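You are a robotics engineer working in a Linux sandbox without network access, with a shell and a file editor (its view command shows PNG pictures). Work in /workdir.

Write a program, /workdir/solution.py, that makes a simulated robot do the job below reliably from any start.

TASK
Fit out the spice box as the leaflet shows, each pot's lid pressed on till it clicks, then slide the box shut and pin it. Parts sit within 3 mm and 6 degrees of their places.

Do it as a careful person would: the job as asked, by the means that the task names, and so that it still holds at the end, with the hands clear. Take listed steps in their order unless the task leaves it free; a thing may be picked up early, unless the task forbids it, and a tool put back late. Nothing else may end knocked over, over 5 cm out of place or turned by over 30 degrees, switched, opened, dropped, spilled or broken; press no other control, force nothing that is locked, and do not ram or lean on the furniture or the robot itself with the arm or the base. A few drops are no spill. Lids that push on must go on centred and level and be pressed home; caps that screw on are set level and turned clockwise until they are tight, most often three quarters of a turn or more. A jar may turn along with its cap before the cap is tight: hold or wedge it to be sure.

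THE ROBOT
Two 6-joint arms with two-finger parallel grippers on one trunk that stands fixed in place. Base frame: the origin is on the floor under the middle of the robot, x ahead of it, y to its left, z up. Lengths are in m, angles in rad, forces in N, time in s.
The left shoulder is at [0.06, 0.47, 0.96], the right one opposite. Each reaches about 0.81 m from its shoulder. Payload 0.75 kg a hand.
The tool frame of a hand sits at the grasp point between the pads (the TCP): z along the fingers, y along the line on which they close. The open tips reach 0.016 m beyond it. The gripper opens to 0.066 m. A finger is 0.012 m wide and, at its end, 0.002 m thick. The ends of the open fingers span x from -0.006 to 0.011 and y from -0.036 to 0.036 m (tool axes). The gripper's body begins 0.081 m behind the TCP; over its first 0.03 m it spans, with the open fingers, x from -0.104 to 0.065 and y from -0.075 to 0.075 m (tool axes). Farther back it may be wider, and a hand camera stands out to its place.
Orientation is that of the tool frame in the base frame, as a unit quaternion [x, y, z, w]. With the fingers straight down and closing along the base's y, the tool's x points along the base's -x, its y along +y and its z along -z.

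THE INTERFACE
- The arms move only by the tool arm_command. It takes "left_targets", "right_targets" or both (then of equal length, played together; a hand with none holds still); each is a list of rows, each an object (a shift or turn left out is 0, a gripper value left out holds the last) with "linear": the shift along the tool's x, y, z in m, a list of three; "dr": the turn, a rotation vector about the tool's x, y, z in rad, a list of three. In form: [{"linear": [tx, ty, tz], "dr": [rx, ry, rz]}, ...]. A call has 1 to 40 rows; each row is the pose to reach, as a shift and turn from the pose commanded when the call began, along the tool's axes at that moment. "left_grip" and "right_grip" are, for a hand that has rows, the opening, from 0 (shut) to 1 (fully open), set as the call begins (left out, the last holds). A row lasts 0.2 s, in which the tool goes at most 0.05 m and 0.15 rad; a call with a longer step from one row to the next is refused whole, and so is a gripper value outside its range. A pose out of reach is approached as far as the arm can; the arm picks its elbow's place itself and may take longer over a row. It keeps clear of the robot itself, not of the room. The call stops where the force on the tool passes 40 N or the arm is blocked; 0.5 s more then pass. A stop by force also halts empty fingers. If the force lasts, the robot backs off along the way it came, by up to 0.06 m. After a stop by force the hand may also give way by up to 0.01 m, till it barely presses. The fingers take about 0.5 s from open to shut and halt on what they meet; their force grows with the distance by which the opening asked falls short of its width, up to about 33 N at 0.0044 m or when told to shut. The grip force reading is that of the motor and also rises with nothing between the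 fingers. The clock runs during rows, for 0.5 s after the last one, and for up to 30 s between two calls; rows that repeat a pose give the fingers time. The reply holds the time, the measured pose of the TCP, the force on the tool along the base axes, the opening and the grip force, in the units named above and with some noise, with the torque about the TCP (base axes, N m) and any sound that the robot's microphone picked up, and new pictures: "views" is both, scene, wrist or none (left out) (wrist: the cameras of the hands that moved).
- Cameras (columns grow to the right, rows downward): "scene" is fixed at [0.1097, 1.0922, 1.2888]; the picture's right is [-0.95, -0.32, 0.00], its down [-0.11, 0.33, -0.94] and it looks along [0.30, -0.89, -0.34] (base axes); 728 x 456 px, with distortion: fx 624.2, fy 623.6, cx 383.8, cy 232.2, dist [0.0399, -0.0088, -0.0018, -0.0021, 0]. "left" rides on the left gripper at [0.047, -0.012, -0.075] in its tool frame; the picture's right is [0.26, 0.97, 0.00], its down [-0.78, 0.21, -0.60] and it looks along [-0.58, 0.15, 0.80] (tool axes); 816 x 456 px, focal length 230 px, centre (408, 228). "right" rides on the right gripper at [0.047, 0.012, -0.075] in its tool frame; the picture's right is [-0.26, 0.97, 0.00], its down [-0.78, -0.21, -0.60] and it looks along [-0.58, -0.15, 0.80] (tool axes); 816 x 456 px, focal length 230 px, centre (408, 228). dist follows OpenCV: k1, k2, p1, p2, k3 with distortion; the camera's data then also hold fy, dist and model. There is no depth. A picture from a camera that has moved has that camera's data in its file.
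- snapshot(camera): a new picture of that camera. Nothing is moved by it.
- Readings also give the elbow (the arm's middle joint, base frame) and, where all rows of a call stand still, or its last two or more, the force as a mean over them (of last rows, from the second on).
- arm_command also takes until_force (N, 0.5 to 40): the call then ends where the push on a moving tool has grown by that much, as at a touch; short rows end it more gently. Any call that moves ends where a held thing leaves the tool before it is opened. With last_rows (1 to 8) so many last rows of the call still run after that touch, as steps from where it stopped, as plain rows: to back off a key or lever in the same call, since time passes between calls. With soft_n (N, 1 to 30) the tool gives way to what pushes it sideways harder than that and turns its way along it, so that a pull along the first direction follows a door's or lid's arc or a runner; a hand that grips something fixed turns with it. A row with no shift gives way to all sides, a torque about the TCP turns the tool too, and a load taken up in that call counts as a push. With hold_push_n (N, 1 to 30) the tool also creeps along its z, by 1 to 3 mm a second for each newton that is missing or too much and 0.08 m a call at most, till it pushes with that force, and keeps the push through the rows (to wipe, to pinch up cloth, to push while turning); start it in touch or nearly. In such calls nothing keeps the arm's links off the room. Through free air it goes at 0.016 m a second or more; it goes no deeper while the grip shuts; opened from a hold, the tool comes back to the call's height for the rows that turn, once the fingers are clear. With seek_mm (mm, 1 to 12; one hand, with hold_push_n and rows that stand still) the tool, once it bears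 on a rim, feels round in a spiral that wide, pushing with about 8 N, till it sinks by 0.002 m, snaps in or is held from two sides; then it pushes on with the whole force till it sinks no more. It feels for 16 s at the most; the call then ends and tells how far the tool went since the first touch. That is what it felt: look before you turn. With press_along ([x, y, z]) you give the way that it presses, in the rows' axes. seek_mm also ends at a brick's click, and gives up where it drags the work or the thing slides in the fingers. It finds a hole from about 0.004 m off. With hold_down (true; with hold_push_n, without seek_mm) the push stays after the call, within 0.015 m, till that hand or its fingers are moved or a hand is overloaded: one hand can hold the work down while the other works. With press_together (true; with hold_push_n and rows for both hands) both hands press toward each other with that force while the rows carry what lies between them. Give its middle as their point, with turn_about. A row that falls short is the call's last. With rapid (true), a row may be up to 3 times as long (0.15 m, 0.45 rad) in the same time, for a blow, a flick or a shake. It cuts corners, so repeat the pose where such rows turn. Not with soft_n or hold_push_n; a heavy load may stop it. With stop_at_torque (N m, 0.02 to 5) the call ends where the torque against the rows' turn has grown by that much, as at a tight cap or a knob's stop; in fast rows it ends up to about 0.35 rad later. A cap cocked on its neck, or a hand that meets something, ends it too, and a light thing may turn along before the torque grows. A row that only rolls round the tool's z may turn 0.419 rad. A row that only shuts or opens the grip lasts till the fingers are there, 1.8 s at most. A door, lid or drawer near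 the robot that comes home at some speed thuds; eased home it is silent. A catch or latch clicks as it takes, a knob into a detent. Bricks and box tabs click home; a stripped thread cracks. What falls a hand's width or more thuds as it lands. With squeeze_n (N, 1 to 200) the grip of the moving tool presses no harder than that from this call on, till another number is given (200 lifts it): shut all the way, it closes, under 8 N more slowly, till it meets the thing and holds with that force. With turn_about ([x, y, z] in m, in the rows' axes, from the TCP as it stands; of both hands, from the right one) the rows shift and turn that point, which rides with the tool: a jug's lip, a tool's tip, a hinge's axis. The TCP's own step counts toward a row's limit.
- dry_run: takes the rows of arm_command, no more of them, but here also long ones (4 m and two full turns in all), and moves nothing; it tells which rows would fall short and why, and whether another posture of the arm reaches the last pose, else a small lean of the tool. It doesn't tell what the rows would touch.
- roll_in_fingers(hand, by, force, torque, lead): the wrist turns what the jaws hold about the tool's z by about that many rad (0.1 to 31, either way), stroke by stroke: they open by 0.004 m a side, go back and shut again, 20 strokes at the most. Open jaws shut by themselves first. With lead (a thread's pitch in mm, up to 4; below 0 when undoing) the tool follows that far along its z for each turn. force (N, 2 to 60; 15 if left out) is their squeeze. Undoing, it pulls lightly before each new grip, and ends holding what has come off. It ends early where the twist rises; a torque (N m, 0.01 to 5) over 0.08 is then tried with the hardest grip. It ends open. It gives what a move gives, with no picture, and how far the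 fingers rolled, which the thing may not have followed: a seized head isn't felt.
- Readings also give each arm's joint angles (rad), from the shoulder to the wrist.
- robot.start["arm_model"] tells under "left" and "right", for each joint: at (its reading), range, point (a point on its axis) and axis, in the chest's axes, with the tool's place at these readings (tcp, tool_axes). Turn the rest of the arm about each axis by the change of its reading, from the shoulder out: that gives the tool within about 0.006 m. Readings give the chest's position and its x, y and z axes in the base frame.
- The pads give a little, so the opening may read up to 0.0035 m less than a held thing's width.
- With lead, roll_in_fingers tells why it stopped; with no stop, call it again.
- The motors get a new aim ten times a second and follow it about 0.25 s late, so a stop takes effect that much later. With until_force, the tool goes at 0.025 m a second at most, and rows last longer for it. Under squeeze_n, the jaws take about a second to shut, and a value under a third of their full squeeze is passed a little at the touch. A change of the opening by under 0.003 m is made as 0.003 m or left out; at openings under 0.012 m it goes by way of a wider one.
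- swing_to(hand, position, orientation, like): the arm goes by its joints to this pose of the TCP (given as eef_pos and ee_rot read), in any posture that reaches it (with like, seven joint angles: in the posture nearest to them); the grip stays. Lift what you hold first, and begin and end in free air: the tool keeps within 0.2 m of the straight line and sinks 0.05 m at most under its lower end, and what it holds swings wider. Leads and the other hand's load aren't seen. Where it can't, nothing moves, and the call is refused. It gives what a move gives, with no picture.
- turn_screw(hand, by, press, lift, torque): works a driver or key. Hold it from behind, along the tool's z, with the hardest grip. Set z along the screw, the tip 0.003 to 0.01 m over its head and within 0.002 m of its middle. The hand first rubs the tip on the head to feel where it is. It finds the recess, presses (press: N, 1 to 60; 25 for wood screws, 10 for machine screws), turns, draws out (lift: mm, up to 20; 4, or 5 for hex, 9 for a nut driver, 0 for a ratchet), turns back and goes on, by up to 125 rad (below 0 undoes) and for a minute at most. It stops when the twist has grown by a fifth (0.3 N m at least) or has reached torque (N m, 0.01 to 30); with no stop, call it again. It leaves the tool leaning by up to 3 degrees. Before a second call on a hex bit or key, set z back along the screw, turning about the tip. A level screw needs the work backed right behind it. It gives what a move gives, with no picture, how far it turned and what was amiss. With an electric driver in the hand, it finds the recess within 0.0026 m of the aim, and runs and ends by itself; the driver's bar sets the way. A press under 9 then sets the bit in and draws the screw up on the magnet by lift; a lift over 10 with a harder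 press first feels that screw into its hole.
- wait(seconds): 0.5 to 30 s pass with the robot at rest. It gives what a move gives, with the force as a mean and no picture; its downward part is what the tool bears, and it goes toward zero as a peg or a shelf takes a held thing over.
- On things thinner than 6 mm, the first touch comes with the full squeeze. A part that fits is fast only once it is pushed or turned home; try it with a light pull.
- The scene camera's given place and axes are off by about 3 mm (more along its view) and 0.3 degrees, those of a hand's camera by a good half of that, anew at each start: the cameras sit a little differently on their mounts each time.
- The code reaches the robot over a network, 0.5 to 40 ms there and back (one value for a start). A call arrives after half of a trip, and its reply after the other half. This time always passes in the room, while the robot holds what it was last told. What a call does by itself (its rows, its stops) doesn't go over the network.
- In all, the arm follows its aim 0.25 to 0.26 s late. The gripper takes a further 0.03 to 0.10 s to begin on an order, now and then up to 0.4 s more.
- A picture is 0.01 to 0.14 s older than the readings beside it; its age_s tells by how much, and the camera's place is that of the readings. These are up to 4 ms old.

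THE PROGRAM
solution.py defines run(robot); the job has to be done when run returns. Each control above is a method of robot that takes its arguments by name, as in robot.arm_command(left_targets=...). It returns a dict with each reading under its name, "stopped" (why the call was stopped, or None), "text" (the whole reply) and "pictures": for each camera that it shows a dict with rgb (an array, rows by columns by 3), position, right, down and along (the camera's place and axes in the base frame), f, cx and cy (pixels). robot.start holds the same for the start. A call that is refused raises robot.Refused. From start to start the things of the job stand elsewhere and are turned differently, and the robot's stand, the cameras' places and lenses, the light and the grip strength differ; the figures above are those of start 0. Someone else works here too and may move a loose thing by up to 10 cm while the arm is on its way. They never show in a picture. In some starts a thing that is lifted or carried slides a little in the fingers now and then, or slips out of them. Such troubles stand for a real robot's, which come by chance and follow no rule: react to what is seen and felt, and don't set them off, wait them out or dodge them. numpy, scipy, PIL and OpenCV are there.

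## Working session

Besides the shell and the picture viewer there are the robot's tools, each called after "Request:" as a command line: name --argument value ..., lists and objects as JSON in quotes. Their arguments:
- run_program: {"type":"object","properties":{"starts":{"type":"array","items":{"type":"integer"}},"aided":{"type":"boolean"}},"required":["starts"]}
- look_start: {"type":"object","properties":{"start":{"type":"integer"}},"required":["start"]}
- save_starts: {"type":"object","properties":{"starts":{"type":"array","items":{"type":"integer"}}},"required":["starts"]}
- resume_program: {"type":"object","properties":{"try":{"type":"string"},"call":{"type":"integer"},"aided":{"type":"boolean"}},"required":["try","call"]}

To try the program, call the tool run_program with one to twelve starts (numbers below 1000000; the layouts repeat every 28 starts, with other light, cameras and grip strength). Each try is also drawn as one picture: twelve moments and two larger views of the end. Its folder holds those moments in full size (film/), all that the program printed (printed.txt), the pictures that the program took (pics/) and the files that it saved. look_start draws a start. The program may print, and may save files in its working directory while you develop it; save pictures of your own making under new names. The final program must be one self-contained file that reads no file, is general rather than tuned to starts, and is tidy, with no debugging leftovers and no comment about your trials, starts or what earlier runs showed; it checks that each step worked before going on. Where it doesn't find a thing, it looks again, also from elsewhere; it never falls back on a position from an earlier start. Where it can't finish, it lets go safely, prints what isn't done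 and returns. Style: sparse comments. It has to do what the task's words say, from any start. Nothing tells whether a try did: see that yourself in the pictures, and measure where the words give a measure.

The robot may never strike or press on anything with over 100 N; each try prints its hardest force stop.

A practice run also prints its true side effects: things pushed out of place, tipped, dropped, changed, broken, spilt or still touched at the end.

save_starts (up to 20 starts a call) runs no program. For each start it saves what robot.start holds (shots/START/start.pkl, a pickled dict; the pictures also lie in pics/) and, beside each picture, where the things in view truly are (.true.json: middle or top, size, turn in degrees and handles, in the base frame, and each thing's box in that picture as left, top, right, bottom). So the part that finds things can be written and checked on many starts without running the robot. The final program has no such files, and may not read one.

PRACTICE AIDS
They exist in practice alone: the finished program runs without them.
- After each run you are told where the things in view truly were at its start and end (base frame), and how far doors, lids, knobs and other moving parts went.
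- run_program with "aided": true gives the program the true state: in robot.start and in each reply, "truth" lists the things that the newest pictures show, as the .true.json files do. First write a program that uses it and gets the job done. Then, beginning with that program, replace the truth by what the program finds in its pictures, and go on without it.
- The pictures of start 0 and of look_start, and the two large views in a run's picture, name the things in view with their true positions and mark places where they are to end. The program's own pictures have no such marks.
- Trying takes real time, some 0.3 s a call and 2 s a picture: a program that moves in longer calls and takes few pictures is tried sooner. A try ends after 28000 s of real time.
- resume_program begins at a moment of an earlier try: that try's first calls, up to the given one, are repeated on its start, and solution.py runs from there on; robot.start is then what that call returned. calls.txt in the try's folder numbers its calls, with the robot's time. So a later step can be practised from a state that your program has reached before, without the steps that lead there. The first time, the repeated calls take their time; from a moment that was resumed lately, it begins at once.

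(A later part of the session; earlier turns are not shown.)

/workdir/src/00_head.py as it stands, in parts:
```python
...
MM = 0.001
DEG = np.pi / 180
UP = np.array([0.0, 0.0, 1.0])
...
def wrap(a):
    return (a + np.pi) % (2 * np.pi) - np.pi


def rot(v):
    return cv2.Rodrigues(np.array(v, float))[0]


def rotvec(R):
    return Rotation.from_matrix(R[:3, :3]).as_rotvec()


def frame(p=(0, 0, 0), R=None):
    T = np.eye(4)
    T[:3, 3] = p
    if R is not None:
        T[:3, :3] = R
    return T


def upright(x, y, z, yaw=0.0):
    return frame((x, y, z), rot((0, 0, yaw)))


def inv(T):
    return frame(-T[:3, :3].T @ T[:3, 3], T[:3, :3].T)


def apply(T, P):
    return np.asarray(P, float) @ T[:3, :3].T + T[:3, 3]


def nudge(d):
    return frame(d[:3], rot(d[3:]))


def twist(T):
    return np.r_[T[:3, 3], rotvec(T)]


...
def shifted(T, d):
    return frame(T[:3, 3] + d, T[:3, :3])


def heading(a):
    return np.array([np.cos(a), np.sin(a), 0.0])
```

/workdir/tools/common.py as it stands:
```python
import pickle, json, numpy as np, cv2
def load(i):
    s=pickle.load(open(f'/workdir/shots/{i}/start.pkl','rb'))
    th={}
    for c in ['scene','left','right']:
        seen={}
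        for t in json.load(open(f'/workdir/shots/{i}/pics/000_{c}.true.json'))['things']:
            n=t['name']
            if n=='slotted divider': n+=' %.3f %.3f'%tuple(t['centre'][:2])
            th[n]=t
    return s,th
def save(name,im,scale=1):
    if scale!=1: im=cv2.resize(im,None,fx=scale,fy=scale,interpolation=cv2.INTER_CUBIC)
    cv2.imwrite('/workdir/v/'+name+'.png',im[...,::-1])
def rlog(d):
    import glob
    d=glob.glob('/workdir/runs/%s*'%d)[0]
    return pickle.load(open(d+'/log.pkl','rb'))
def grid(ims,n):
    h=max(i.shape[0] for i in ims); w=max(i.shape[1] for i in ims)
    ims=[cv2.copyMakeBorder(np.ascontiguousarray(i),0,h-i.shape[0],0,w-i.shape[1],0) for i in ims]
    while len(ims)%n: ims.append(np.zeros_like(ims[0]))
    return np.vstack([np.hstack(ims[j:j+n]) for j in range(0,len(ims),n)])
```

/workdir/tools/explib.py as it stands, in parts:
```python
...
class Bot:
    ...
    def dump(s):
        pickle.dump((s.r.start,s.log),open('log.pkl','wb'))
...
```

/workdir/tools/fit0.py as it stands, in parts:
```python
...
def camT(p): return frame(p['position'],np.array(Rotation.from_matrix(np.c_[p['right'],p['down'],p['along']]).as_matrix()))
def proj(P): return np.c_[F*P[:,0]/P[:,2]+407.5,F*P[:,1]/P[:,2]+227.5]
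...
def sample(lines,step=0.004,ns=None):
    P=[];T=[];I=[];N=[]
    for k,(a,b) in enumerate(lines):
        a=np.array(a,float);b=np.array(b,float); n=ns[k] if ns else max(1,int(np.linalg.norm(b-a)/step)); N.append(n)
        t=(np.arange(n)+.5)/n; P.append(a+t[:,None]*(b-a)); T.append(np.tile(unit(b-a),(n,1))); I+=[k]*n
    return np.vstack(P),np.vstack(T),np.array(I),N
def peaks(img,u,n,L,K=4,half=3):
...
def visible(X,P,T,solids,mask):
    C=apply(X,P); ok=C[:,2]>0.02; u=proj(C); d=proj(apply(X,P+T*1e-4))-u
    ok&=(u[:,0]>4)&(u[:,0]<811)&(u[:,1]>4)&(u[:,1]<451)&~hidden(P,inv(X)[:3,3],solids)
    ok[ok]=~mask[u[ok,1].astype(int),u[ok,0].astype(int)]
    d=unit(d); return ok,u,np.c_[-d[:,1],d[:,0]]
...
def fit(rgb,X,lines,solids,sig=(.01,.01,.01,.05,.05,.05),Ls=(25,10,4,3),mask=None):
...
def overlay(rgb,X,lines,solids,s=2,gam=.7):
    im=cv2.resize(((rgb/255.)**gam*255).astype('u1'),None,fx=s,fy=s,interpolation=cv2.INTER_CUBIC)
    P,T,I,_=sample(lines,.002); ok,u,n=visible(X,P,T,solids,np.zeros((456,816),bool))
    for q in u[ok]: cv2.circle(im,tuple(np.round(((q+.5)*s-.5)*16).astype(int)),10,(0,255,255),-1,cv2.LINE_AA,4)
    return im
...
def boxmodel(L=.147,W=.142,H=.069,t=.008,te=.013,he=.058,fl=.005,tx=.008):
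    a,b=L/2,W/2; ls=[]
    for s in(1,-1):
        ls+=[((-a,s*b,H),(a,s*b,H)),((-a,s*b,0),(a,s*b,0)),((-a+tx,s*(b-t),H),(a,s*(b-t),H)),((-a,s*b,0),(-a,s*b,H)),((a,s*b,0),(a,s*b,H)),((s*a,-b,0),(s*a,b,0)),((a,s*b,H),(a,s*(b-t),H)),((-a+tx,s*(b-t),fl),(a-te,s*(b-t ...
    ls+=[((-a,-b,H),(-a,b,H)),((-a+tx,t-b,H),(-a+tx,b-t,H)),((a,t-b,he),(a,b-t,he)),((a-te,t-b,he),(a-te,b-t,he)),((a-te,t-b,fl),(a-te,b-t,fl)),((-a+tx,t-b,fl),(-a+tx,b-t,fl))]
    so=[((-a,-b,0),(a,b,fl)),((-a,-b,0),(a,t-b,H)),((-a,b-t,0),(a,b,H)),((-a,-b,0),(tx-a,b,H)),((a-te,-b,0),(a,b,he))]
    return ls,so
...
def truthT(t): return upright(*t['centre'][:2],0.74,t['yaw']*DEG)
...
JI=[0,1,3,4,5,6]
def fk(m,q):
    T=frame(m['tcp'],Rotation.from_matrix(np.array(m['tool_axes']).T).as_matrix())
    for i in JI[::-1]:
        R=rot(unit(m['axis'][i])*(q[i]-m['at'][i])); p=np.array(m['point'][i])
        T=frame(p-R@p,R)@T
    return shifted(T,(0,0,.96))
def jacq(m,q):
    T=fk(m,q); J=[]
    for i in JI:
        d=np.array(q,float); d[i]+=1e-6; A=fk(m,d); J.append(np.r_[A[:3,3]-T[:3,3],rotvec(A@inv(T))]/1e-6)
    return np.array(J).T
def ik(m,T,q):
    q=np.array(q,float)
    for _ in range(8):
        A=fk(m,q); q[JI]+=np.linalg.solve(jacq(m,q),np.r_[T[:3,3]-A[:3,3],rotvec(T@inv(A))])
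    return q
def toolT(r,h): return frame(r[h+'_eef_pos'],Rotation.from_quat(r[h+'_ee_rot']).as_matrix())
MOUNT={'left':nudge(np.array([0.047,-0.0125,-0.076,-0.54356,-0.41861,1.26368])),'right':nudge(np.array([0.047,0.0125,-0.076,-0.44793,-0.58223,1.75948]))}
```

```bash
cd /workdir; cat > tools/fingers.py <<'E'
exec(open('/workdir/tools/fit0.py').read())
from scipy.optimize import least_squares
# initial lines from pixel picks on the right camera: (finger side, gap, pixel a, pixel b)
def pix(u): return (np.array(u,float)+.5)/1.9-.5+[0,130]
picks={'far':[(-1,.0661,(648,155),(580,510)),(1,.0661,(924,88),(1128,468)),(-1,.0461,(687,146),(637,510)),(1,.0461,(879,101),(1068,495))],
'ridge':[(-1,.0661,(632,122),(325,282)),(1,.0661,(922,48),(1305,69)),(-1,.0461,(671,112),(400,263)),(1,.0461,(875,60),(1185,93))],
'base':[(-1,.0661,(529,540),(315,424)),(1,.0661,(1174,481),(1328,274)),(-1,.0461,(595,533),(405,411)),(1,.0461,(1076,488),(1156,303))],
'kink':[(-1,.0661,(455,345),(330,378)),(1,.0661,(1148,223),(1285,221)),(-1,.0461,(525,334),(415,366)),(1,.0461,(1038,247),(1122,248))]}
M0=inv(MOUNT['right']@nudge(np.array([-.6,.1,.1,-.7,-2.7,-.5])*MM))
def side(P,s,g): Q=P.copy(); Q[:,1]=s*(Q[:,1]+g/2); return Q
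LN={}
for k,o in picks.items():
    f=lambda x:np.concatenate([(proj(apply(M0,side(x.reshape(2,3),s,g)))-[pix(a),pix(b)]).ravel() for s,g,a,b in o])
    LN[k]=least_squares(f,np.tile([0,0,-.01],2),loss='soft_l1').x.reshape(2,3)
LN['tip']=np.array([[-.9,.2,15],[8,.5,16]])*MM
LN['wnear']=np.array([[2.5,2,-3.6],[10.2,6.5,-44.1]])*MM
LN['wfar']=np.array([[2.5,2,-3.6],[-16.6,7,-56.9]])*MM
names=list(LN); E=np.array([LN[k] for k in names]); print(np.round(E*1000,1).reshape(-1,6))
data={}
for run in ('005','006_start0','006_start4','006_start8','006_start9'):
    st,L=rlog(run); sid={'005':13}.get(run) or int(run[-1])
    for t,r,c in L:
        if t=='fing':
            for h,p in r['pictures'].items():
                if r[h+'_finger_gap']>.02: data.setdefault((sid,h),[]).append((p['rgb'],r[h+'_finger_gap']))
for i in range(28):
    s,_=load(i)
    for h in('left','right'): data.setdefault((i,h),[]).append((s['pictures'][h]['rgb'],s[h+'_finger_gap']))
keys=list(data); mount={k:MOUNT[k[1]].copy() for k in keys}; nomask=np.zeros((456,816),bool)
def lines(E,g): return [tuple(side(np.array([e[0]*.93+e[1]*.07,e[0]*.07+e[1]*.93]),s,g)) for s in(-1,1) for e in E]
for k in keys:
    rgb,g=data[k][0]
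    X,q=fit(rgb,inv(mount[k]),lines(E,g),[],sig=(.001,.001,.001,.002,.002,.002),Ls=(14,6),mask=nomask); mount[k]=inv(X)
ns=sample(lines(E,.06),.002)[3]
imgs={k:[np.sqrt(r.astype('f')*255) for r,g in data[k]] for k in keys}
m=E.size
for it in range(12):
    H=np.zeros((m+6*len(keys),)*2); b=np.zeros(len(H)); H[:m,:m]+=np.eye(m)/.002**2; rs=[]
    for j,k in enumerate(keys):
        sl=slice(m+6*j,m+6*j+6); X=inv(mount[k]); W=np.diag(1/np.array([.001]*3+[.002]*3)**2)
        e0=twist(inv(MOUNT[k[1]])@mount[k]); H[sl,sl]+=W; b[sl]-=W@e0
        for img,(rgb,g) in zip(imgs[k],data[k]):
            P,T,I,_=sample(lines(E,g),ns=ns); ok,u,n=visible(X,P,T,[],nomask); u,n=u[ok],n[ok]
            off,gg=peaks(img,u,n,4,half=2); w=gg/(gg+10)*(gg/np.maximum(gg.max(1,keepdims=True),1e-6))**.5
            e=w*np.exp(-.5*(off/(2 if it<5 else .8))**2); kk=e.argmax(1); r=np.arange(len(kk)); ww=e[r,kk]; o=off[r,kk]
            J=np.zeros((len(o),len(H)))
            for a in range(6): J[:,m+6*j+a]=((proj(apply(inv(mount[k]@nudge(np.eye(6)[a]*1e-5)),P[ok]))-u)*n).sum(1)/1e-5
            for a in range(m):
                d=E.copy(); d.flat[a]+=1e-5; J[:,a]=((proj(apply(X,sample(lines(d,g),ns=ns)[0][ok]))-u)*n).sum(1)/1e-5
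            H+=J.T@(ww[:,None]*J); b+=J.T@(ww*o); rs.append(np.sqrt((ww*o*o).sum()/ww.sum()))
    d=np.linalg.solve(H,b); E=E+d[:m].reshape(E.shape)
    for j,k in enumerate(keys): mount[k]=mount[k]@nudge(d[m+6*j:m+6*j+6])
    print(it,np.mean(rs),np.max(rs))
for k,e in zip(names,E): print(k,np.round(e*1000,2).ravel())
for h in('left','right'):
    A=np.array([twist(mount[k]) for k in keys if k[1]==h]); print(h,np.round(A.mean(0),5),np.round(A.std(0),5))
pickle.dump((E,mount),open('/workdir/v/fingers.pkl','wb'))
save('a',grid([overlay(data[k][i][0],inv(mount[k]),lines(E,data[k][i][1]),[],1,.6)[130:] for k,i in(((9,'right'),0),((9,'left'),2))],2))
E
time python3 tools/fingers.py
```

```text
[[ -0.8   0.1  14.4 -32.8  10.7 -49.9]
 [  8.1   0.7  15.8  20.3  21.1 -38.2]
 [-16.4   6.9 -56.9  17.    7.9 -56.6]
 [ 10.2   6.5 -44.2  19.1   7.2 -53.5]
 [ -0.9   0.2  15.    8.    0.5  16. ]
 [  2.5   2.   -3.6  10.2   6.5 -44.1]
 [  2.5   2.   -3.6 -16.6   7.  -56.9]]
0 0.9065544192803178 1.134463286697343
1 0.536484413562299 0.7100933891102256
2 0.3685594791040622 0.5338241228454532
3 0.263718261465814 0.4792399413853609
4 0.263766121074806 0.4781379840155411
5 0.23307544620670564 0.45106794732853117
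6 0.23260222233836436 0.4473362179395377
7 0.23256280690298864 0.4473679025544927
8 0.23255238510137793 0.44753617871943135
9 0.23252298967770296 0.4474173475433923
10 0.2325362414571026 0.44765513338478913
11 0.23256572518465443 0.4475704610359346
far [ -2.1    0.15  15.03 -26.51   6.83 -53.3 ]
ridge [  7.68   2.23  16.3   18.65  24.85 -37.11]
base [-16.44   7.12 -55.75  17.     7.57 -55.83]
kink [ 10.62   5.79 -44.04  19.48   7.26 -53.47]
tip [-0.98 -0.02 15.64  7.99  0.15 16.01]
wnear [  2.01   2.04  -3.69  10.25   6.06 -44.08]
wfar [  1.04   2.16  -3.05 -17.99   7.32 -56.34]
left [ 0.0472  -0.01259 -0.07597 -0.54438 -0.41818  1.26389] [0.00115 0.00109 0.00144 0.00148 0.00141 0.00136]
right [ 0.04679  0.01261 -0.07603 -0.44768 -0.58231  1.75935] [0.0014  0.00083 0.00142 0.00117 0.00169 0.00156]
real	0m20.197s
user	0m38.753s
sys	0m0.698s
```

View /workdir/v/a.png

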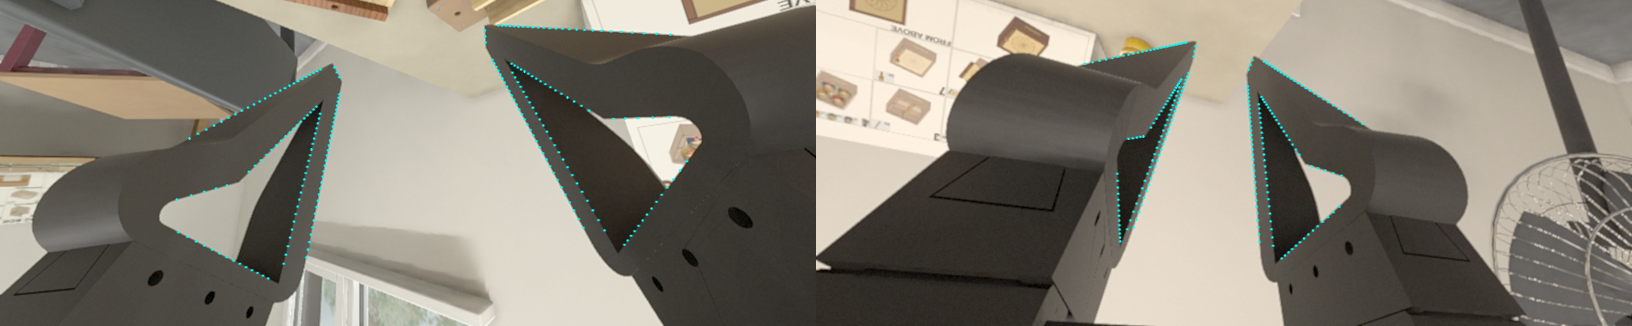

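```bash
cd /workdir; cat > t.py <<'E'
exec(open('tools/fit0.py').read())
E,mount=pickle.load(open('v/fingers.pkl','rb'))
ls,so=boxmodel(L=.1473,H=.0687,t=.009,te=.0142,he=.0558,fl=.0066,tx=.009)
out={}
for run,sid in (('006_start0',0),('006_start9',9),('005',13)):
    st,L=rlog(run); m=st['arm_model']['right']; M=mount[(sid,'right')]
    B=truthT([t for t in st['truth'] if t['name']=='spice box'][0]); print(run)
    for t,r,c in L:
        if (t in('box','end','rib') or t[:2]=='st') and r['pictures']:
            Tr=toolT(r,'right'); X,q=fit(r['pictures']['right']['rgb'],inv(Tr@M)@B,ls,so,Ls=(30,10,4,3))
            Tt=B@inv(X)@inv(M); qq=np.array(r['right_joint angles'])
            e=np.r_[Tt[:3,3]-Tr[:3,3],rotvec(Tt@inv(Tr))]
            out.setdefault(sid,[]).append((t,qq,Tr,Tt,m))
            if sid!=9: print(t,'%.2f'%q['q'],np.round(qq[JI],2),np.round(e[:3]*1000,1),np.round(e[3:]/DEG,1),'dq',np.round(np.linalg.solve(jacq(m,qq),e)*1000))
pickle.dump(out,open('v/armerr.pkl','wb'))
E
time python3 t.py
```

```text
006_start0
box 0.77 [ 0.49  0.64  1.23 -0.    1.5  -0.02] [-0.8 -1.8 -0. ] [0.2 0.9 1.1] dq [ -4.   4.  -5.   5.  13. -26.]
box 0.74 [ 0.47  0.43  1.73  0.1   0.79 -0.39] [-0.5 -2.  -1. ] [-0.4  0.5  1.2] dq [ -5.   4.  -4.   3.  13. -26.]
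box 0.78 [0.44 0.44 1.63 0.22 1.09 1.59] [-0.4 -0.7 -0.3] [-0.   0.5  1.3] dq [ -2.   5.  -8.   2.  15. -23.]
box 0.77 [0.51 0.56 1.45 0.17 1.27 0.91] [-0.8 -1.3 -0. ] [0.1 0.7 1.2] dq [ -3.   4.  -5.   3.  15. -23.]
box 0.72 [0.5  0.55 1.41 0.   1.23 2.03] [-0.7 -1.3 -0.7] [-0.2  0.7  1.2] dq [ -3.   5.  -6.   2.  14. -25.]
box 0.78 [ 0.53  0.34  1.8  -0.07  0.8   0.22] [-0.3 -2.  -0.9] [-0.6  0.7  1.1] dq [ -5.   5.  -7.   5.  16. -29.]
box 0.78 [0.51 0.48 1.58 0.   1.11 1.51] [-0.8 -1.2 -0.7] [-0.3  0.7  1.1] dq [ -2.   5.  -6.   1.  14. -22.]
box 0.77 [ 0.52  0.58  1.4  -0.    1.19 -0.55] [-0.4 -2.  -0.8] [-0.2  0.9  1.1] dq [ -5.   7.  -9.   4.  17. -26.]
box 0.78 [ 0.48  0.44  1.55 -0.    1.17  0.24] [-0.6 -1.7 -0.6] [-0.1  0.9  1.3] dq [ -5.   5.  -6.   5.  15. -29.]
box 0.73 [ 0.48  0.45  1.57 -0.    1.13 -1.69] [-0.2 -2.2 -0.7] [-0.   0.8  1.1] dq [ -7.   5.  -6.   7.  14. -30.]
box 0.78 [ 0.54  0.53  1.38  0.    1.25 -0.67] [-0.2 -1.9 -0.6] [-0.3  0.9  1.1] dq [ -4.   7. -10.   2.  19. -24.]
box 0.79 [ 0.65  0.39  1.73 -0.26  0.92  1.09] [-0.5 -2.2 -1.2] [-0.7  0.9  0.9] dq [ -4.   5.  -6.   5.  15. -26.]
box 0.75 [ 0.55  0.43  1.65 -0.    1.08 -0.79] [-0.3 -2.2 -0.6] [-0.3  0.8  1.2] dq [ -5.   6.  -7.   2.  16. -27.]
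box 0.77 [ 0.63  0.48  1.61 -0.28  1.1   1.76] [-0.4 -1.9 -0.9] [-0.7  0.9  0.9] dq [ -2.   7.  -8.   0.  16. -22.]
box 0.73 [ 0.51  0.48  1.47  0.    1.22 -1.35] [-0.1 -2.  -0.5] [-0.2  0.9  1.2] dq [ -6.   7. -10.   5.  19. -29.]
box 0.79 [ 0.57  0.62  1.27 -0.07  1.47 -0.36] [-0.6 -1.9 -0.1] [-0.   1.   1.1] dq [ -4.   5.  -7.   4.  15. -27.]
st4 0.79 [ 0.58  0.62  1.27 -0.05  1.49 -0.33] [-0.7 -2.   0.1] [-0.   1.1  1.1] dq [ -5.   5.  -7.   5.  16. -26.]
st8 0.76 [ 0.58  0.62  1.27 -0.02  1.52 -0.31] [-0.7 -1.8  0. ] [-0.1  1.   1.2] dq [ -3.   5.  -6.   2.  15. -26.]
st4 0.77 [ 0.59  0.62  1.27 -0.05  1.5  -0.32] [-0.6 -1.7 -0.1] [-0.   1.   1.1] dq [ -4.   5.  -7.   3.  15. -26.]
st0 0.79 [ 0.57  0.62  1.27 -0.07  1.47 -0.34] [-0.7 -2.  -0.3] [0.  1.1 1.1] dq [ -5.   5.  -7.   6.  16. -28.]
st-4 0.79 [ 0.56  0.63  1.25 -0.09  1.45 -0.38] [-0.7 -1.9 -0.2] [-0.1  1.   1.1] dq [ -4.   5.  -6.   4.  14. -26.]
st-8 0.77 [ 0.55  0.64  1.24 -0.12  1.42 -0.4 ] [-0.6 -2.5 -0.5] [-0.1  1.1  1. ] dq [ -6.   5.  -6.   6.  15. -28.]
st-4 0.78 [ 0.55  0.64  1.24 -0.1   1.44 -0.38] [-0.7 -2.5 -0.2] [0.  1.1 1.1] dq [ -6.   4.  -5.   6.  15. -30.]
st0 0.78 [ 0.56  0.64  1.25 -0.08  1.48 -0.36] [-0.8 -2.1 -0.3] [0.  1.1 1.1] dq [ -5.   5.  -5.   5.  15. -27.]
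006_start9
005
end 0.67 [ 0.31  0.52  1.77  0.96  0.86 -1.92] [ 5.4 -2.   4.7] [ 2.2  1.9 -2.8] dq [-20.   4.  -7.  42.  21.  18.]
end 0.61 [ 0.31  0.62  1.59  0.94  0.8  -1.73] [ 5.2 -2.6  4.1] [ 2.4  1.9 -2.5] dq [-20.   6. -10.  44.  22.  16.]
end 0.66 [ 0.36  0.45  1.93  1.    0.85 -2.06] [ 5.8 -1.5  4.5] [ 2.   2.  -2.8] dq [-23.   6.  -7.  41.  25.  14.]
end 0.72 [ 0.55  0.57  1.49  0.21  0.98 -1.12] [ 1.1 -1.9  1.9] [ 1.6  1.9 -3. ] dq [-19.   1.  -5.  44.  15.  15.]
box 0.72 [ 0.7   0.62  1.12  0.    1.4  -0.87] [-1.5 -2.1  1.2] [ 1.6  1.5 -2.5] dq [-16. -10.  13.  39.  -2.  22.]
box 0.77 [0.71 1.01 0.51 0.04 1.82 0.21] [-1.2 -2.   2.1] [ 1.2  1.6 -1.9] dq [-15.  -9.  12.  38.   4.  22.]
rib 0.63 [ 0.71  0.8   1.15 -0.23  0.97  0.83] [-0.5 -3.3 -0.9] [ 1.7  1.5 -3.2] dq [-13.  -2.   1.  35.   7.  29.]
rib 0.64 [ 0.71  0.82  1.12  0.27  1.01 -0.97] [ 0.9 -1.9  2.3] [ 1.5  2.3 -2.8] dq [-16.  -2.   1.  43.  11.  20.]
rib 0.68 [ 0.7   0.74  1.24 -0.15  1.28  2.31] [-1.2 -1.3 -0. ] [ 1.1  1.4 -3.2] dq [-15.   4.  -9.  38.  17.  24.]
real	0m8.910s
user	0m16.999s
sys	0m0.477s
```

```bash
cd /workdir; cat > t.py <<'E'
exec(open('tools/fit0.py').read())
from scipy.optimize import least_squares
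out=pickle.load(open('v/armerr.pkl','rb'))
for sid,o in out.items():
    def res(x):
        r=[x[:6]/.05*.1,x[6:9]/[.0003,.0003,.005]*.1]
        for t,q,Tr,Tt,m in o:
            q1=ik(m,Tr,q) if 0 else q.copy(); d=np.zeros(7); d[JI]=x[:6]
            A=fk(m,q1+d)@inv(fk(m,q1))@Tr; c=Tt[:3,3]*0+o[0][3][:3,3]
            B=frame(c)@upright(x[6],x[7],0,x[8])@frame(-c)@Tt
            r.append(np.r_[(A[:3,3]-B[:3,3])*1000,rotvec(A@inv(B))/DEG*3])
        return np.concatenate(r)
    s=least_squares(res,np.zeros(9)); R=s.fun[9:].reshape(-1,6); print(sid,np.round(s.x*1000),'rms mm',np.round(R[:,:3].std(0),2),'deg',np.round(R[:,3:].std(0)/3,2))
for run in ('006_start0','006_start9'):
  st,L=rlog(run); m=st['arm_model']['right']; rows=[]; qp=None
  for t,r,c in L[1:]:
    q=ik(m,toolT(r,'right'),r['right_joint angles']); qc=ik(m,frame(*c['right']),q)
    if 'reach' in r['text']: print('reach',t); break
    tau=jacq(m,q).T@np.r_[r['right_force'],r['right_ft_torque']]
    if qp is not None: rows.append(np.r_[q[JI],(q-qc)[JI],tau,(q-qp)[JI],t[:2]=='st'])
    qp=q
  A=np.array(rows)
  for j in range(6):
    e,tau,dq=A[:,6+j],A[:,12+j],A[:,18+j]; k=np.polyfit(tau,e,1); big=(abs(dq)>.02)&(A[:,24]==0)
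    print(run,j,'kp %.0f sag %.1f resid %.1f'%(1/k[0],k[1]*1000,np.std(e-np.polyval(k,tau))*1000),'e+',np.round(e[big&(dq>0)]*1000)[:8],'e-',np.round(e[big&(dq<0)]*1000)[:8])
E
time python3 t.py
```

```text
0 [ -4.   5.  -6.   3.  15. -28.   0.  -0.   2.] rms mm [0.21 0.3  0.14] deg [0.08 0.07 0.05]
9 [-16.   7. -14.  21.  29. -57.  -1.   0. -34.] rms mm [6.11 3.52 2.42] deg [1.81 0.96 0.09]
13 [-17.   3.  -7.  39.  12.  30.   1.   0.  -9.] rms mm [0.25 0.42 0.35] deg [0.16 0.13 0.09]
006_start0 0 kp 142 sag -0.1 resid 4.9 e+ [-5. -4. -5.  8. -5. -3. -4. -3.] e- [8. 4. 7. 9. 7. 6.]
006_start0 1 kp -345 sag 17.7 resid 9.3 e+ [ 7. 11.  9. 10.  3.  3.  3.  7.] e- [11. 35. 30. 23. 31.]
006_start0 2 kp 370 sag 6.6 resid 4.1 e+ [-0. -3. -1. 12. -3.] e- [16. 12.  7. 18. 15. 13. 22. 23.]
006_start0 3 kp 328 sag -0.3 resid 3.9 e+ [-1. -8. -7. -2. -1.  0.] e- [ 6.  1.  0. -8. -2.  2. -1.]
006_start0 4 kp 6586 sag 0.8 resid 3.1 e+ [-1.  3.  3. -1.  3. -2. -2. -1.] e- [ 1.  4. -0.  4.  5.  5.]
006_start0 5 kp 18 sag -0.0 resid 4.2 e+ [ -8.  -3.  -7.  -2.   0. -10.   1. -12.] e- [ 7.  5. 10.  5. 17. 11. 11.  9.]
reach box
006_start9 0 kp 158 sag -2.4 resid 2.6 e+ [-4. -2. -6. -6. -3. -4. -4.] e- [ 4.  1.  4.  2. -4.  4.]
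006_start9 1 kp 377 sag 17.7 resid 10.7 e+ [ 5.  7. 10.  4.  5. 33.] e- [13. 29.  8. 32. 34. 31.]
006_start9 2 kp 346 sag 8.9 resid 3.2 e+ [ 1.  3. 15.  2. 18. -1.  8.] e- [19. 15. 22. 14.  6.  3.]
006_start9 3 kp -131 sag 0.7 resid 2.4 e+ [-3.  3. -0.  2. -1. -0.] e- [ 4.  1.  0.  7. -3.  0.  2.]
006_start9 4 kp -935 sag -0.5 resid 2.2 e+ [-5. -2. -6.  1.  1.] e- [ 0. -3. -1.  3. -2. -4.  3.  0.]
006_start9 5 kp 26 sag -2.3 resid 3.6 e+ [ -7.  -1.  -8.  -7. -12.   2.  -8.  -8.] e- [ 5.  5. -3.  1.  2.]
real	0m3.106s
user	0m3.216s
sys	0m0.065s
```

```bash
cd /workdir; cat >> tools/fit0.py <<'E'
def sproj(p,P):
    C=apply(inv(camT(p)),P); x,y=C[:,0]/C[:,2],C[:,1]/C[:,2]; k1,k2,p1,p2,k3=p.get('dist',np.zeros(5)); r=x*x+y*y; g=1+k1*r+k2*r*r+k3*r**3
    return np.c_[p['f']*(x*g+2*p1*x*y+p2*(r+2*x*x))+p['cx']-.5,p.get('fy',p['f'])*(y*g+p1*(r+2*y*y)+2*p2*x*y)+p['cy']-.5]
def srect(p,o,a,b,na,nb):
    A,B=np.meshgrid(np.arange(na),np.arange(nb))
    u=sproj(p,np.array(o)+A.reshape(-1,1)*np.array(a)+B.reshape(-1,1)*np.array(b)).reshape(nb,na,2).astype('f')
    return cv2.remap(p['rgb'],u[...,0],u[...,1],cv2.INTER_CUBIC)
E
cat > t.py <<'E'
exec(open('tools/fit0.py').read())
ims=[];tops=[]
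for i in range(28):
    s,th=load(i); p=s['pictures']['scene']
    im=srect(p,(.775,.32,.95),(0,-.001,0),(-.00045,0,-.00089),560,190)
    hsv=cv2.cvtColor(im,cv2.COLOR_RGB2HSV); m=((hsv[...,0]>100)&(hsv[...,0]<125)&(hsv[...,1]>110)&(hsv[...,2]>45)).astype('u1')
    n,lab,stt,c=cv2.connectedComponentsWithStats(m); 
    k=[j for j in range(1,n) if 60<stt[j,4]<400]; k=max(k,key=lambda j:stt[j,4]) if k else 0
    x,y=np.clip(c[k].astype(int),[50,50],[515,145]); ims.append(cv2.resize(im[y-50:y+45,x-50:x+45],None,fx=1.6,fy=1.6))
    t=srect(p,(.95,.75,.74),(0,-.007,0),(-.007,0,0),222,110); tops.append(t)
save('a',grid(ims,10)); save('b',grid(tops,7))
E
time python3 t.py
```

```text
real	0m0.596s
user	0m0.999s
sys	0m0.104s
```

View /workdir/v/a.png

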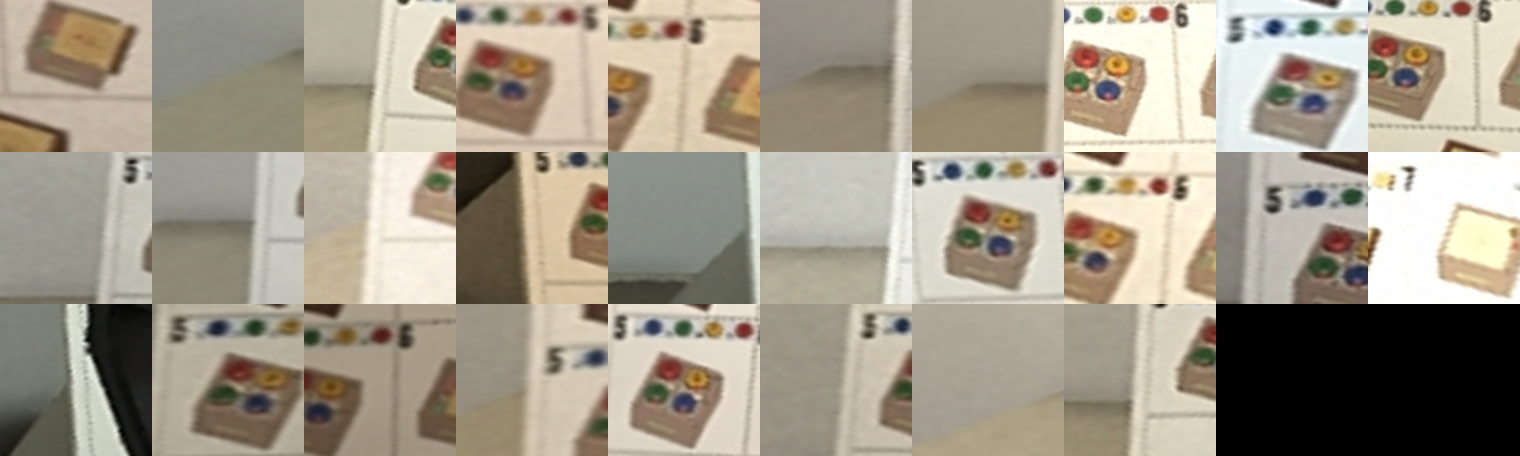

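View /workdir/v/b.png

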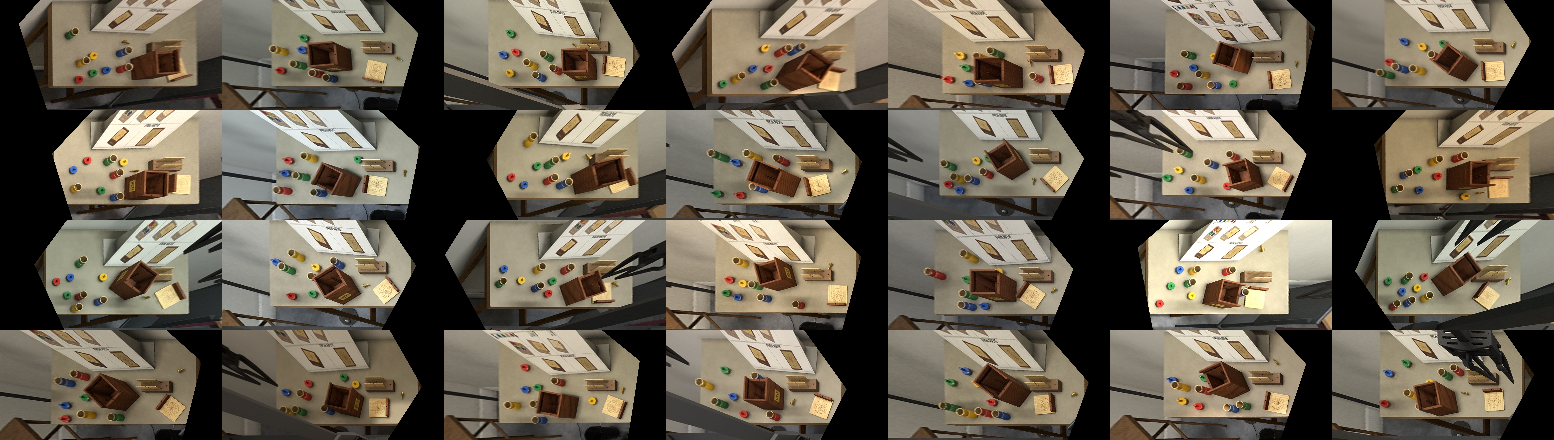

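```bash
cd /workdir; cat > t.py <<'E'
exec(open('tools/fit0.py').read())
ims=[]
for i in (0,1,2,5,6,10,11,12,13,14,15,19,20,23,25,26,27,4):
    s,th=load(i); p=s['pictures']['scene']
    ims.append(srect(p,(.80,.2,.98),(0,-.0016,0),(-.00072,0,-.00142),260,130))
save('a',grid(ims,6))
E
time python3 t.py
```

```text
real	0m0.285s
user	0m0.448s
sys	0m0.040s
```

View /workdir/v/a.png

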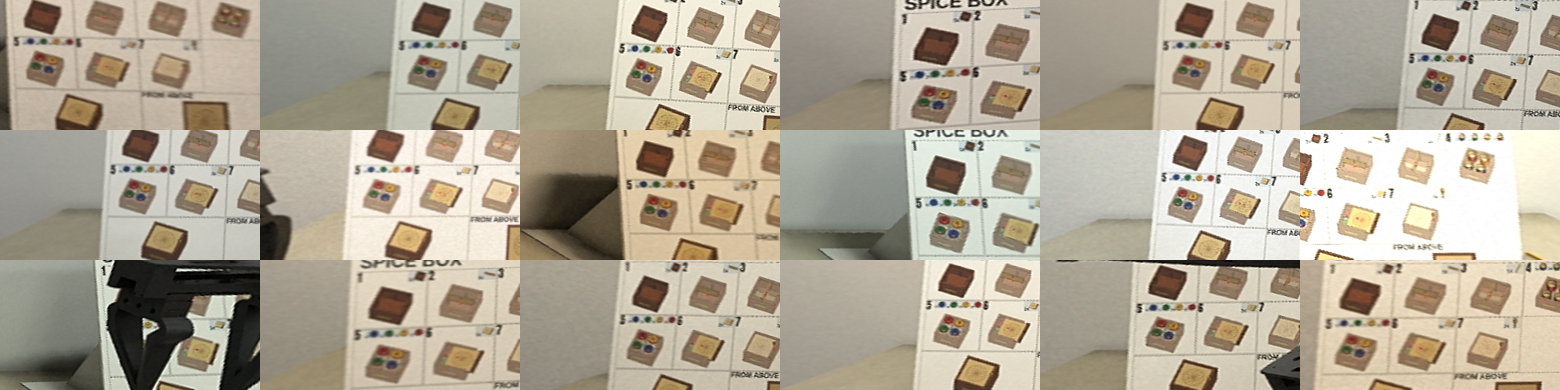

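```bash
cd /workdir
cat > tools/build.py <<'E'
import sys,glob
s=''.join(open(f).read().rstrip('\n')+'\n\n\n' for f in sorted(glob.glob('/workdir/src/*.py'))).rstrip('\n')+'\n'
for f in sys.argv[1:]: s+='\n\n'+open(f).read()
open('/workdir/solution.py','w').write(s); compile(s,'solution.py','exec'); print(len(s.split('\n')),'lines')
E
cat > src/30_arm.py <<'E'
# ---------------------------------------------------------------- arms

DOWN = np.diag([-1.0, 1.0, -1.0])
FLANGE = np.array([[0.0, 0.0, 1.0], [0.0, 1.0, 0.0], [-1.0, 0.0, 0.0]])
MAX_GAP = 0.066
STIFFNESS = np.array([43.0, 265.0, 227.0, 10.4, 37.0, 10.4])
HEAVY = np.array([False, True, True, False, False, False])


class Trouble(Exception):
    """A step did not work out as planned."""


def pointing(yaw, lean=0.0):
    """Fingers down, leaning towards the heading `yaw`, with the camera behind them."""
    return rot((0, 0, yaw)) @ rot((0, -lean, 0)) @ DOWN


class Arm:
    """One arm. Joint vectors are waist, shoulder, elbow, roll, pitch, spin."""

    def __init__(self, robot, name):
        self.robot, self.name = robot, name
        start = robot.start
        model = start["arm_model"][name]
        points = np.array(model["point"])
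        upper = points[3] - points[1]
        self.shoulder = np.array(start["chest position"]) + points[1]
        self.upper = np.linalg.norm(upper)
        self.fore = np.linalg.norm(points[5] - points[3])
        self.hand = np.linalg.norm(model["tcp"] - points[5])
        self.crook = np.arctan2(np.hypot(*upper[:2]), upper[2]) - model["at"][1]
        self.low, self.high = np.array(model["range"])[[0, 1, 3, 4, 5, 6]].T + [[0.1], [-0.1]]
        self.low[2], self.low[4] = self.crook + 0.3, 0.3
        self.offset = np.zeros(6)
        self.mount = MOUNTS[name]
        self.held = None
        self.read(start)
        self.sent = self.q - self.sag(self.q)
        self.synced = False

    def links(self, q):
        out = heading(q[0])
        slope = q[1] + q[2] - np.pi / 2
        elbow = self.shoulder + self.upper * (np.sin(q[1] + self.crook) * out + np.cos(q[1] + self.crook) * UP)
        wrist = elbow + self.fore * (np.cos(slope) * out - np.sin(slope) * UP)
        return elbow, wrist, rot((0, 0, q[0])) @ rot((0, slope, 0))

    def fk(self, q):
        _, wrist, R = self.links(q)
        R = R @ rot((q[3], 0, 0)) @ rot((0, q[4], 0)) @ rot((q[5], 0, 0)) @ FLANGE
        return frame(wrist + self.hand * R[:, 2], R)

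    def ik(self, T):
        w = T[:3, 3] - self.hand * T[:3, 2] - self.shoulder
        a, b = self.upper, self.fore
        bend = np.arccos(np.clip((w @ w - a * a - b * b) / (2 * a * b), -1, 1))
        waist = np.arctan2(w[1], w[0])
        lift = np.arctan2(np.hypot(w[0], w[1]), w[2]) - np.arctan2(b * np.sin(bend), a + b * np.cos(bend))
        M = rot((0, np.pi / 2 - lift - bend, 0)) @ rot((0, 0, -waist)) @ T[:3, :3] @ FLANGE.T
        return np.array([waist, lift - self.crook, bend + self.crook, np.arctan2(M[1, 0], -M[2, 0]),
                         np.arccos(np.clip(M[0, 0], -1, 1)), np.arctan2(M[0, 1], M[0, 2])])

    def jacobian(self, q):
        elbow, wrist, R = self.links(q)
        T = self.fk(q)
        axes = np.array([UP, R[:, 1], R[:, 1], R[:, 0], R @ rot((q[3], 0, 0))[:, 1], T[:3, 2]])
        pivots = np.array([self.shoulder, self.shoulder, elbow, wrist, wrist, wrist])
        return np.vstack([np.cross(axes, T[:3, 3] - pivots).T, axes.T])

    def room(self, T):
        """How far the joints stay from their limits at this pose (rad); below 0 is out of reach."""
        q = self.ik(T)
        return min(np.min(np.minimum(j - self.low, self.high - j)) for j in (q, q - self.offset))

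    def sag(self, q):
        elbow, wrist, _ = self.links(q)
        out = heading(q[0])
        return np.array([0, 0.041 * (wrist - self.shoulder) @ out, 0.026 * (wrist - elbow) @ out, 0, 0, 0])

    def friction(self, q):
        return np.array([0.0055, 0.0135, 0.011, 0.003, 0.002, 0.007])

    def read(self, reply):
        name = self.name
        self.q = self.ik(frame(reply[name + "_eef_pos"], Rotation.from_quat(reply[name + "_ee_rot"]).as_matrix()))
        self.gap = reply[name + "_finger_gap"]
        self.reply = reply

    @property
    def pose(self):
        return self.fk(self.q + self.offset)

    def sync(self):
        """Give the arm an absolute command, so that the commanded pose is known again."""
        aim = self.q - self.sag(self.q)
        T = self.fk(aim)
        self.read(self.robot.swing_to(hand=self.name, position=T[:3, 3].tolist(),
                                      orientation=Rotation.from_matrix(T[:3, :3]).as_quat().tolist()))
        self.sent, self.synced = aim, True

    def send(self, aims, gap=None, **options):
        """Command a list of joint vectors, one a row."""
        if gap is not None:
            options[self.name + "_grip"] = float(np.clip(gap / MAX_GAP, 0, 1))
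        for first in range(0, len(aims), 40):
            base = inv(self.fk(self.sent))
            steps = [twist(base @ self.fk(q)) for q in aims[first:first + 40]]
            rows = [{"linear": d[:3].tolist(), "dr": d[3:].tolist()} for d in steps]
            self.read(self.robot.arm_command(**{self.name + "_targets": rows}, **options))
            self.sent = aims[first:first + 40][-1]
            if self.reply["stopped"] or "out of reach" in self.reply["text"]:
                self.sent, self.synced = self.q - self.sag(self.q), False
                raise Trouble(f"the {self.name} arm was stopped: {self.reply['stopped'] or 'out of reach'}")

    def grip(self, gap, rows=4, **options):
        self.send([self.sent] * rows, gap, **options)

    def route(self, A, B, step=0.03):
        """Joint vectors from pose A to pose B, turning about the vertical; None where there is no way."""
        turn = wrap(np.arctan2(B[1, 1], B[0, 1]) - np.arctan2(A[1, 1], A[0, 1]))
        wrists = [T[:3, 3] - self.hand * T[:3, 2] for T in (A, B)]
        for turn in (turn, turn - np.copysign(2 * np.pi, turn)):
            tip = rotvec(A[:3, :3].T @ rot((0, 0, -turn)) @ B[:3, :3])
            length = np.linalg.norm(wrists[1] - wrists[0]) + self.hand * np.linalg.norm(tip)
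            length += abs(turn) * self.hand * max(np.hypot(*A[:2, 2]), np.hypot(*B[:2, 2]))
            n = int(np.ceil(1.45 * max(length / step, (abs(turn) + np.linalg.norm(tip)) / 0.115))) + 1
            path = [self.ik(A)]
            for t in np.arange(1, n + 1) / n:
                t = t * t * (3 - 2 * t)
                R = rot((0, 0, t * turn)) @ A[:3, :3] @ rot(t * tip)
                p = (1 - t) * wrists[0] + t * wrists[1] + self.hand * R[:, 2]
                p[2] = (1 - t) * A[2, 3] + t * B[2, 3]
                q = self.ik(frame(p, R))
                over = np.maximum(self.low - 0.07 - q + self.offset, q - self.offset - self.high - 0.07)
                if np.abs(q - path[-1]).max() > 0.4 or over.max() > 0 or q[2] < self.crook + 0.1:
                    break
                path.append(q)
            else:
                return path[1:]
        return None

    def follow(self, path, gap=None):
        """Run along true joint vectors, leading each joint by its sag and its friction."""
        lead = self.sent - self.q + self.sag(self.q)
        aims, last = [], self.q
        for q in path:
            q = q - self.offset
            band = self.friction(q)
            moving = np.abs(q - last) > 0.003
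            lead = np.where(moving, np.sign(q - last) * band, np.clip(lead, -band, band))
            last = np.where(moving, q, last)
            aims.append(q - self.sag(q) + lead)
        self.send(self.paced(aims), gap)

    def paced(self, aims):
        out, last = [], self.sent
        for q in aims:
            d = twist(inv(self.fk(last)) @ self.fk(q))
            n = int(1 + max(np.linalg.norm(d[:3]) / 0.045, np.linalg.norm(d[3:]) / 0.14))
            out += [last + (q - last) * k / n for k in range(1, n + 1)]
            last = q
        return out

    def move(self, *poses, gap=None, step=0.03):
        path, last = [], self.pose
        for T in poses:
            leg = self.route(last, T, step)
            if leg is None:
                raise Trouble(f"no way for the {self.name} arm")
            path, last = path + leg, T
        self.follow(path, gap)

    def error(self, T):
        now = self.pose
        return np.r_[T[:3, 3] - now[:3, 3], rotvec(T[:3, :3] @ now[:3, :3].T)]

    def trim(self, T, side=0.5 * MM, height=1.5 * MM, turn=0.5 * DEG, tries=8):
        """Work the hand on to a nearby pose against the joints' friction."""
        scale = np.array([side, side, height, 1.5 * turn, 1.5 * turn, turn])
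        for _ in range(tries):
            e = self.error(T) / scale
            if np.abs(e).max() < 1:
                return True
            J = self.jacobian(self.q + self.offset) / scale[:, None]
            step = np.zeros(6)
            step[~HEAVY] = np.linalg.lstsq(J[:, ~HEAVY], e, rcond=None)[0]
            if np.abs(e - J @ step).max() > 0.85:
                step = np.linalg.solve(J, e)
            lead = self.sent - self.q + self.sag(self.q)
            slack = np.maximum(0.85 * self.friction(self.q) - np.sign(step) * lead, 0)
            step = np.where(np.abs(step) > np.where(HEAVY, 0.0015, 0.0007), step + np.sign(step) * slack, 0)
            self.send(self.paced([self.sent + step * 0.7, self.sent + step]))
        return np.abs(self.error(T) / scale).max() < 1
E
cat > src/10_shapes.py <<'E'
MOUNTS = {"left": nudge(np.array([0.047, -0.0126, -0.076, -0.5440, -0.4184, 1.2638])),
          "right": nudge(np.array([0.047, 0.0126, -0.076, -0.4478, -0.5823, 1.7594]))}
E
cat > tools/dev.py <<'E'
import pickle
class Tap:
    def __init__(s,robot): s.r=robot; s.start=robot.start; s.Refused=robot.Refused; s.log=[]; s.tag=''; s.arms={}
    def __getattr__(s,k):
        def f(**kw):
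            rep=getattr(s.r,k)(**kw); s.log.append((s.tag,dict(rep),{'call':k})); return rep
        return f
    def dump(s): pickle.dump((s.start,s.log),open('log.pkl','wb'))
E
cat > exp.py <<'E'
def run(robot):
  r=Tap(robot); D=[]
  _send=Arm.send
  def send(s,aims,*a,**k):
      q0=s.q; _send(s,aims,*a,**k); D.append((s.name,q0,np.array(aims),s.q)); r.log[-1][2]['q']=s.q
  Arm.send=send
  try:
    A={h:Arm(r,h) for h in('left','right')}
    T=robot.start['truth']
    g=lambda n:np.array([t for t in T if t['name']==n][0]['centre'])
    def snap(a,tag):
        r.tag=tag; r.snapshot(camera=a.name); r.log[-1][1].update({k:v for k,v in a.reply.items() if k not in('pictures','text','truth')}); r.tag=''
    for a in A.values(): a.sync()
    P={'left':frame((.25,.45,1.0),pointing(0)),'right':frame((.25,-.45,1.0),pointing(0))}
    A['left'].move(P['left'])
    for h,s in(('right',-1),('left',1)):
        a=A[h]
        for p,yaw,lean in (((.36,s*.15,1.0),0,0),((.5,s*.12,.97),0,.3),((.52,s*.38,.97),0,.3),((.38,s*.38,1.0),0,0)):
            a.move(frame(p,pointing(yaw,lean))); snap(a,'survey')
        rng=np.random.default_rng(int(g('spice box')[0]*1000)); out=[]
        for k in range(5):
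            az=s*-rng.uniform(0,.8); rad=rng.uniform(.35,.55); p=a.shoulder+rad*heading(az); p[2]=rng.uniform(.86,.9); G=frame(p,pointing(az+rng.uniform(-1.5,1.5)))
            if p[0]>.55 or a.room(G)<0: continue
            a.move(G); e0=a.error(G); n=len(D); ok=a.trim(G); n1=len(D)-n; e1=a.error(G)
            G=shifted(G,(0,0,-.025)); a.move(G,step=.008); e2=a.error(G); n=len(D); a.trim(G)
            out.append('%s %d%s %s>%s dn %s %d'%(h[0],n1,'' if ok else '!',np.round(e0[:3]*1000,1),np.round(e1[:3]*1000,1),np.round(e2[:3]*1000,1),len(D)-n))
        if h=='left':
          for nm in ('green spice pot','red pot lid','yellow spice pot','blue pot lid'):
            c=g(nm); az=np.arctan2(c[1]-.47,c[0]-.06)
            for yaw,lean,z in((az+1.2,.55,.8),(az,0,.80)):
                G=frame(np.r_[c[:2]+.012*heading(yaw)[:2],z],pointing(yaw,lean))
                if a.room(G)>0.05 and c[0]<.6 and np.linalg.norm(c[:2]-g('spice box')[:2])>.2 and a.route(a.pose,shifted(G,(0,0,.06))):
                    a.move(shifted(G,(0,0,.06)),G); snap(a,nm); a.move(shifted(G,(0,0,.06)))
        a.move(P[h]); print('\n'.join(out),file=open('trim.txt','a'))
  finally:
    r.dump(); pickle.dump(D,open('D.pkl','wb'))
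E
python3 tools/build.py tools/dev.py exp.py
```

```text
318 lines
```

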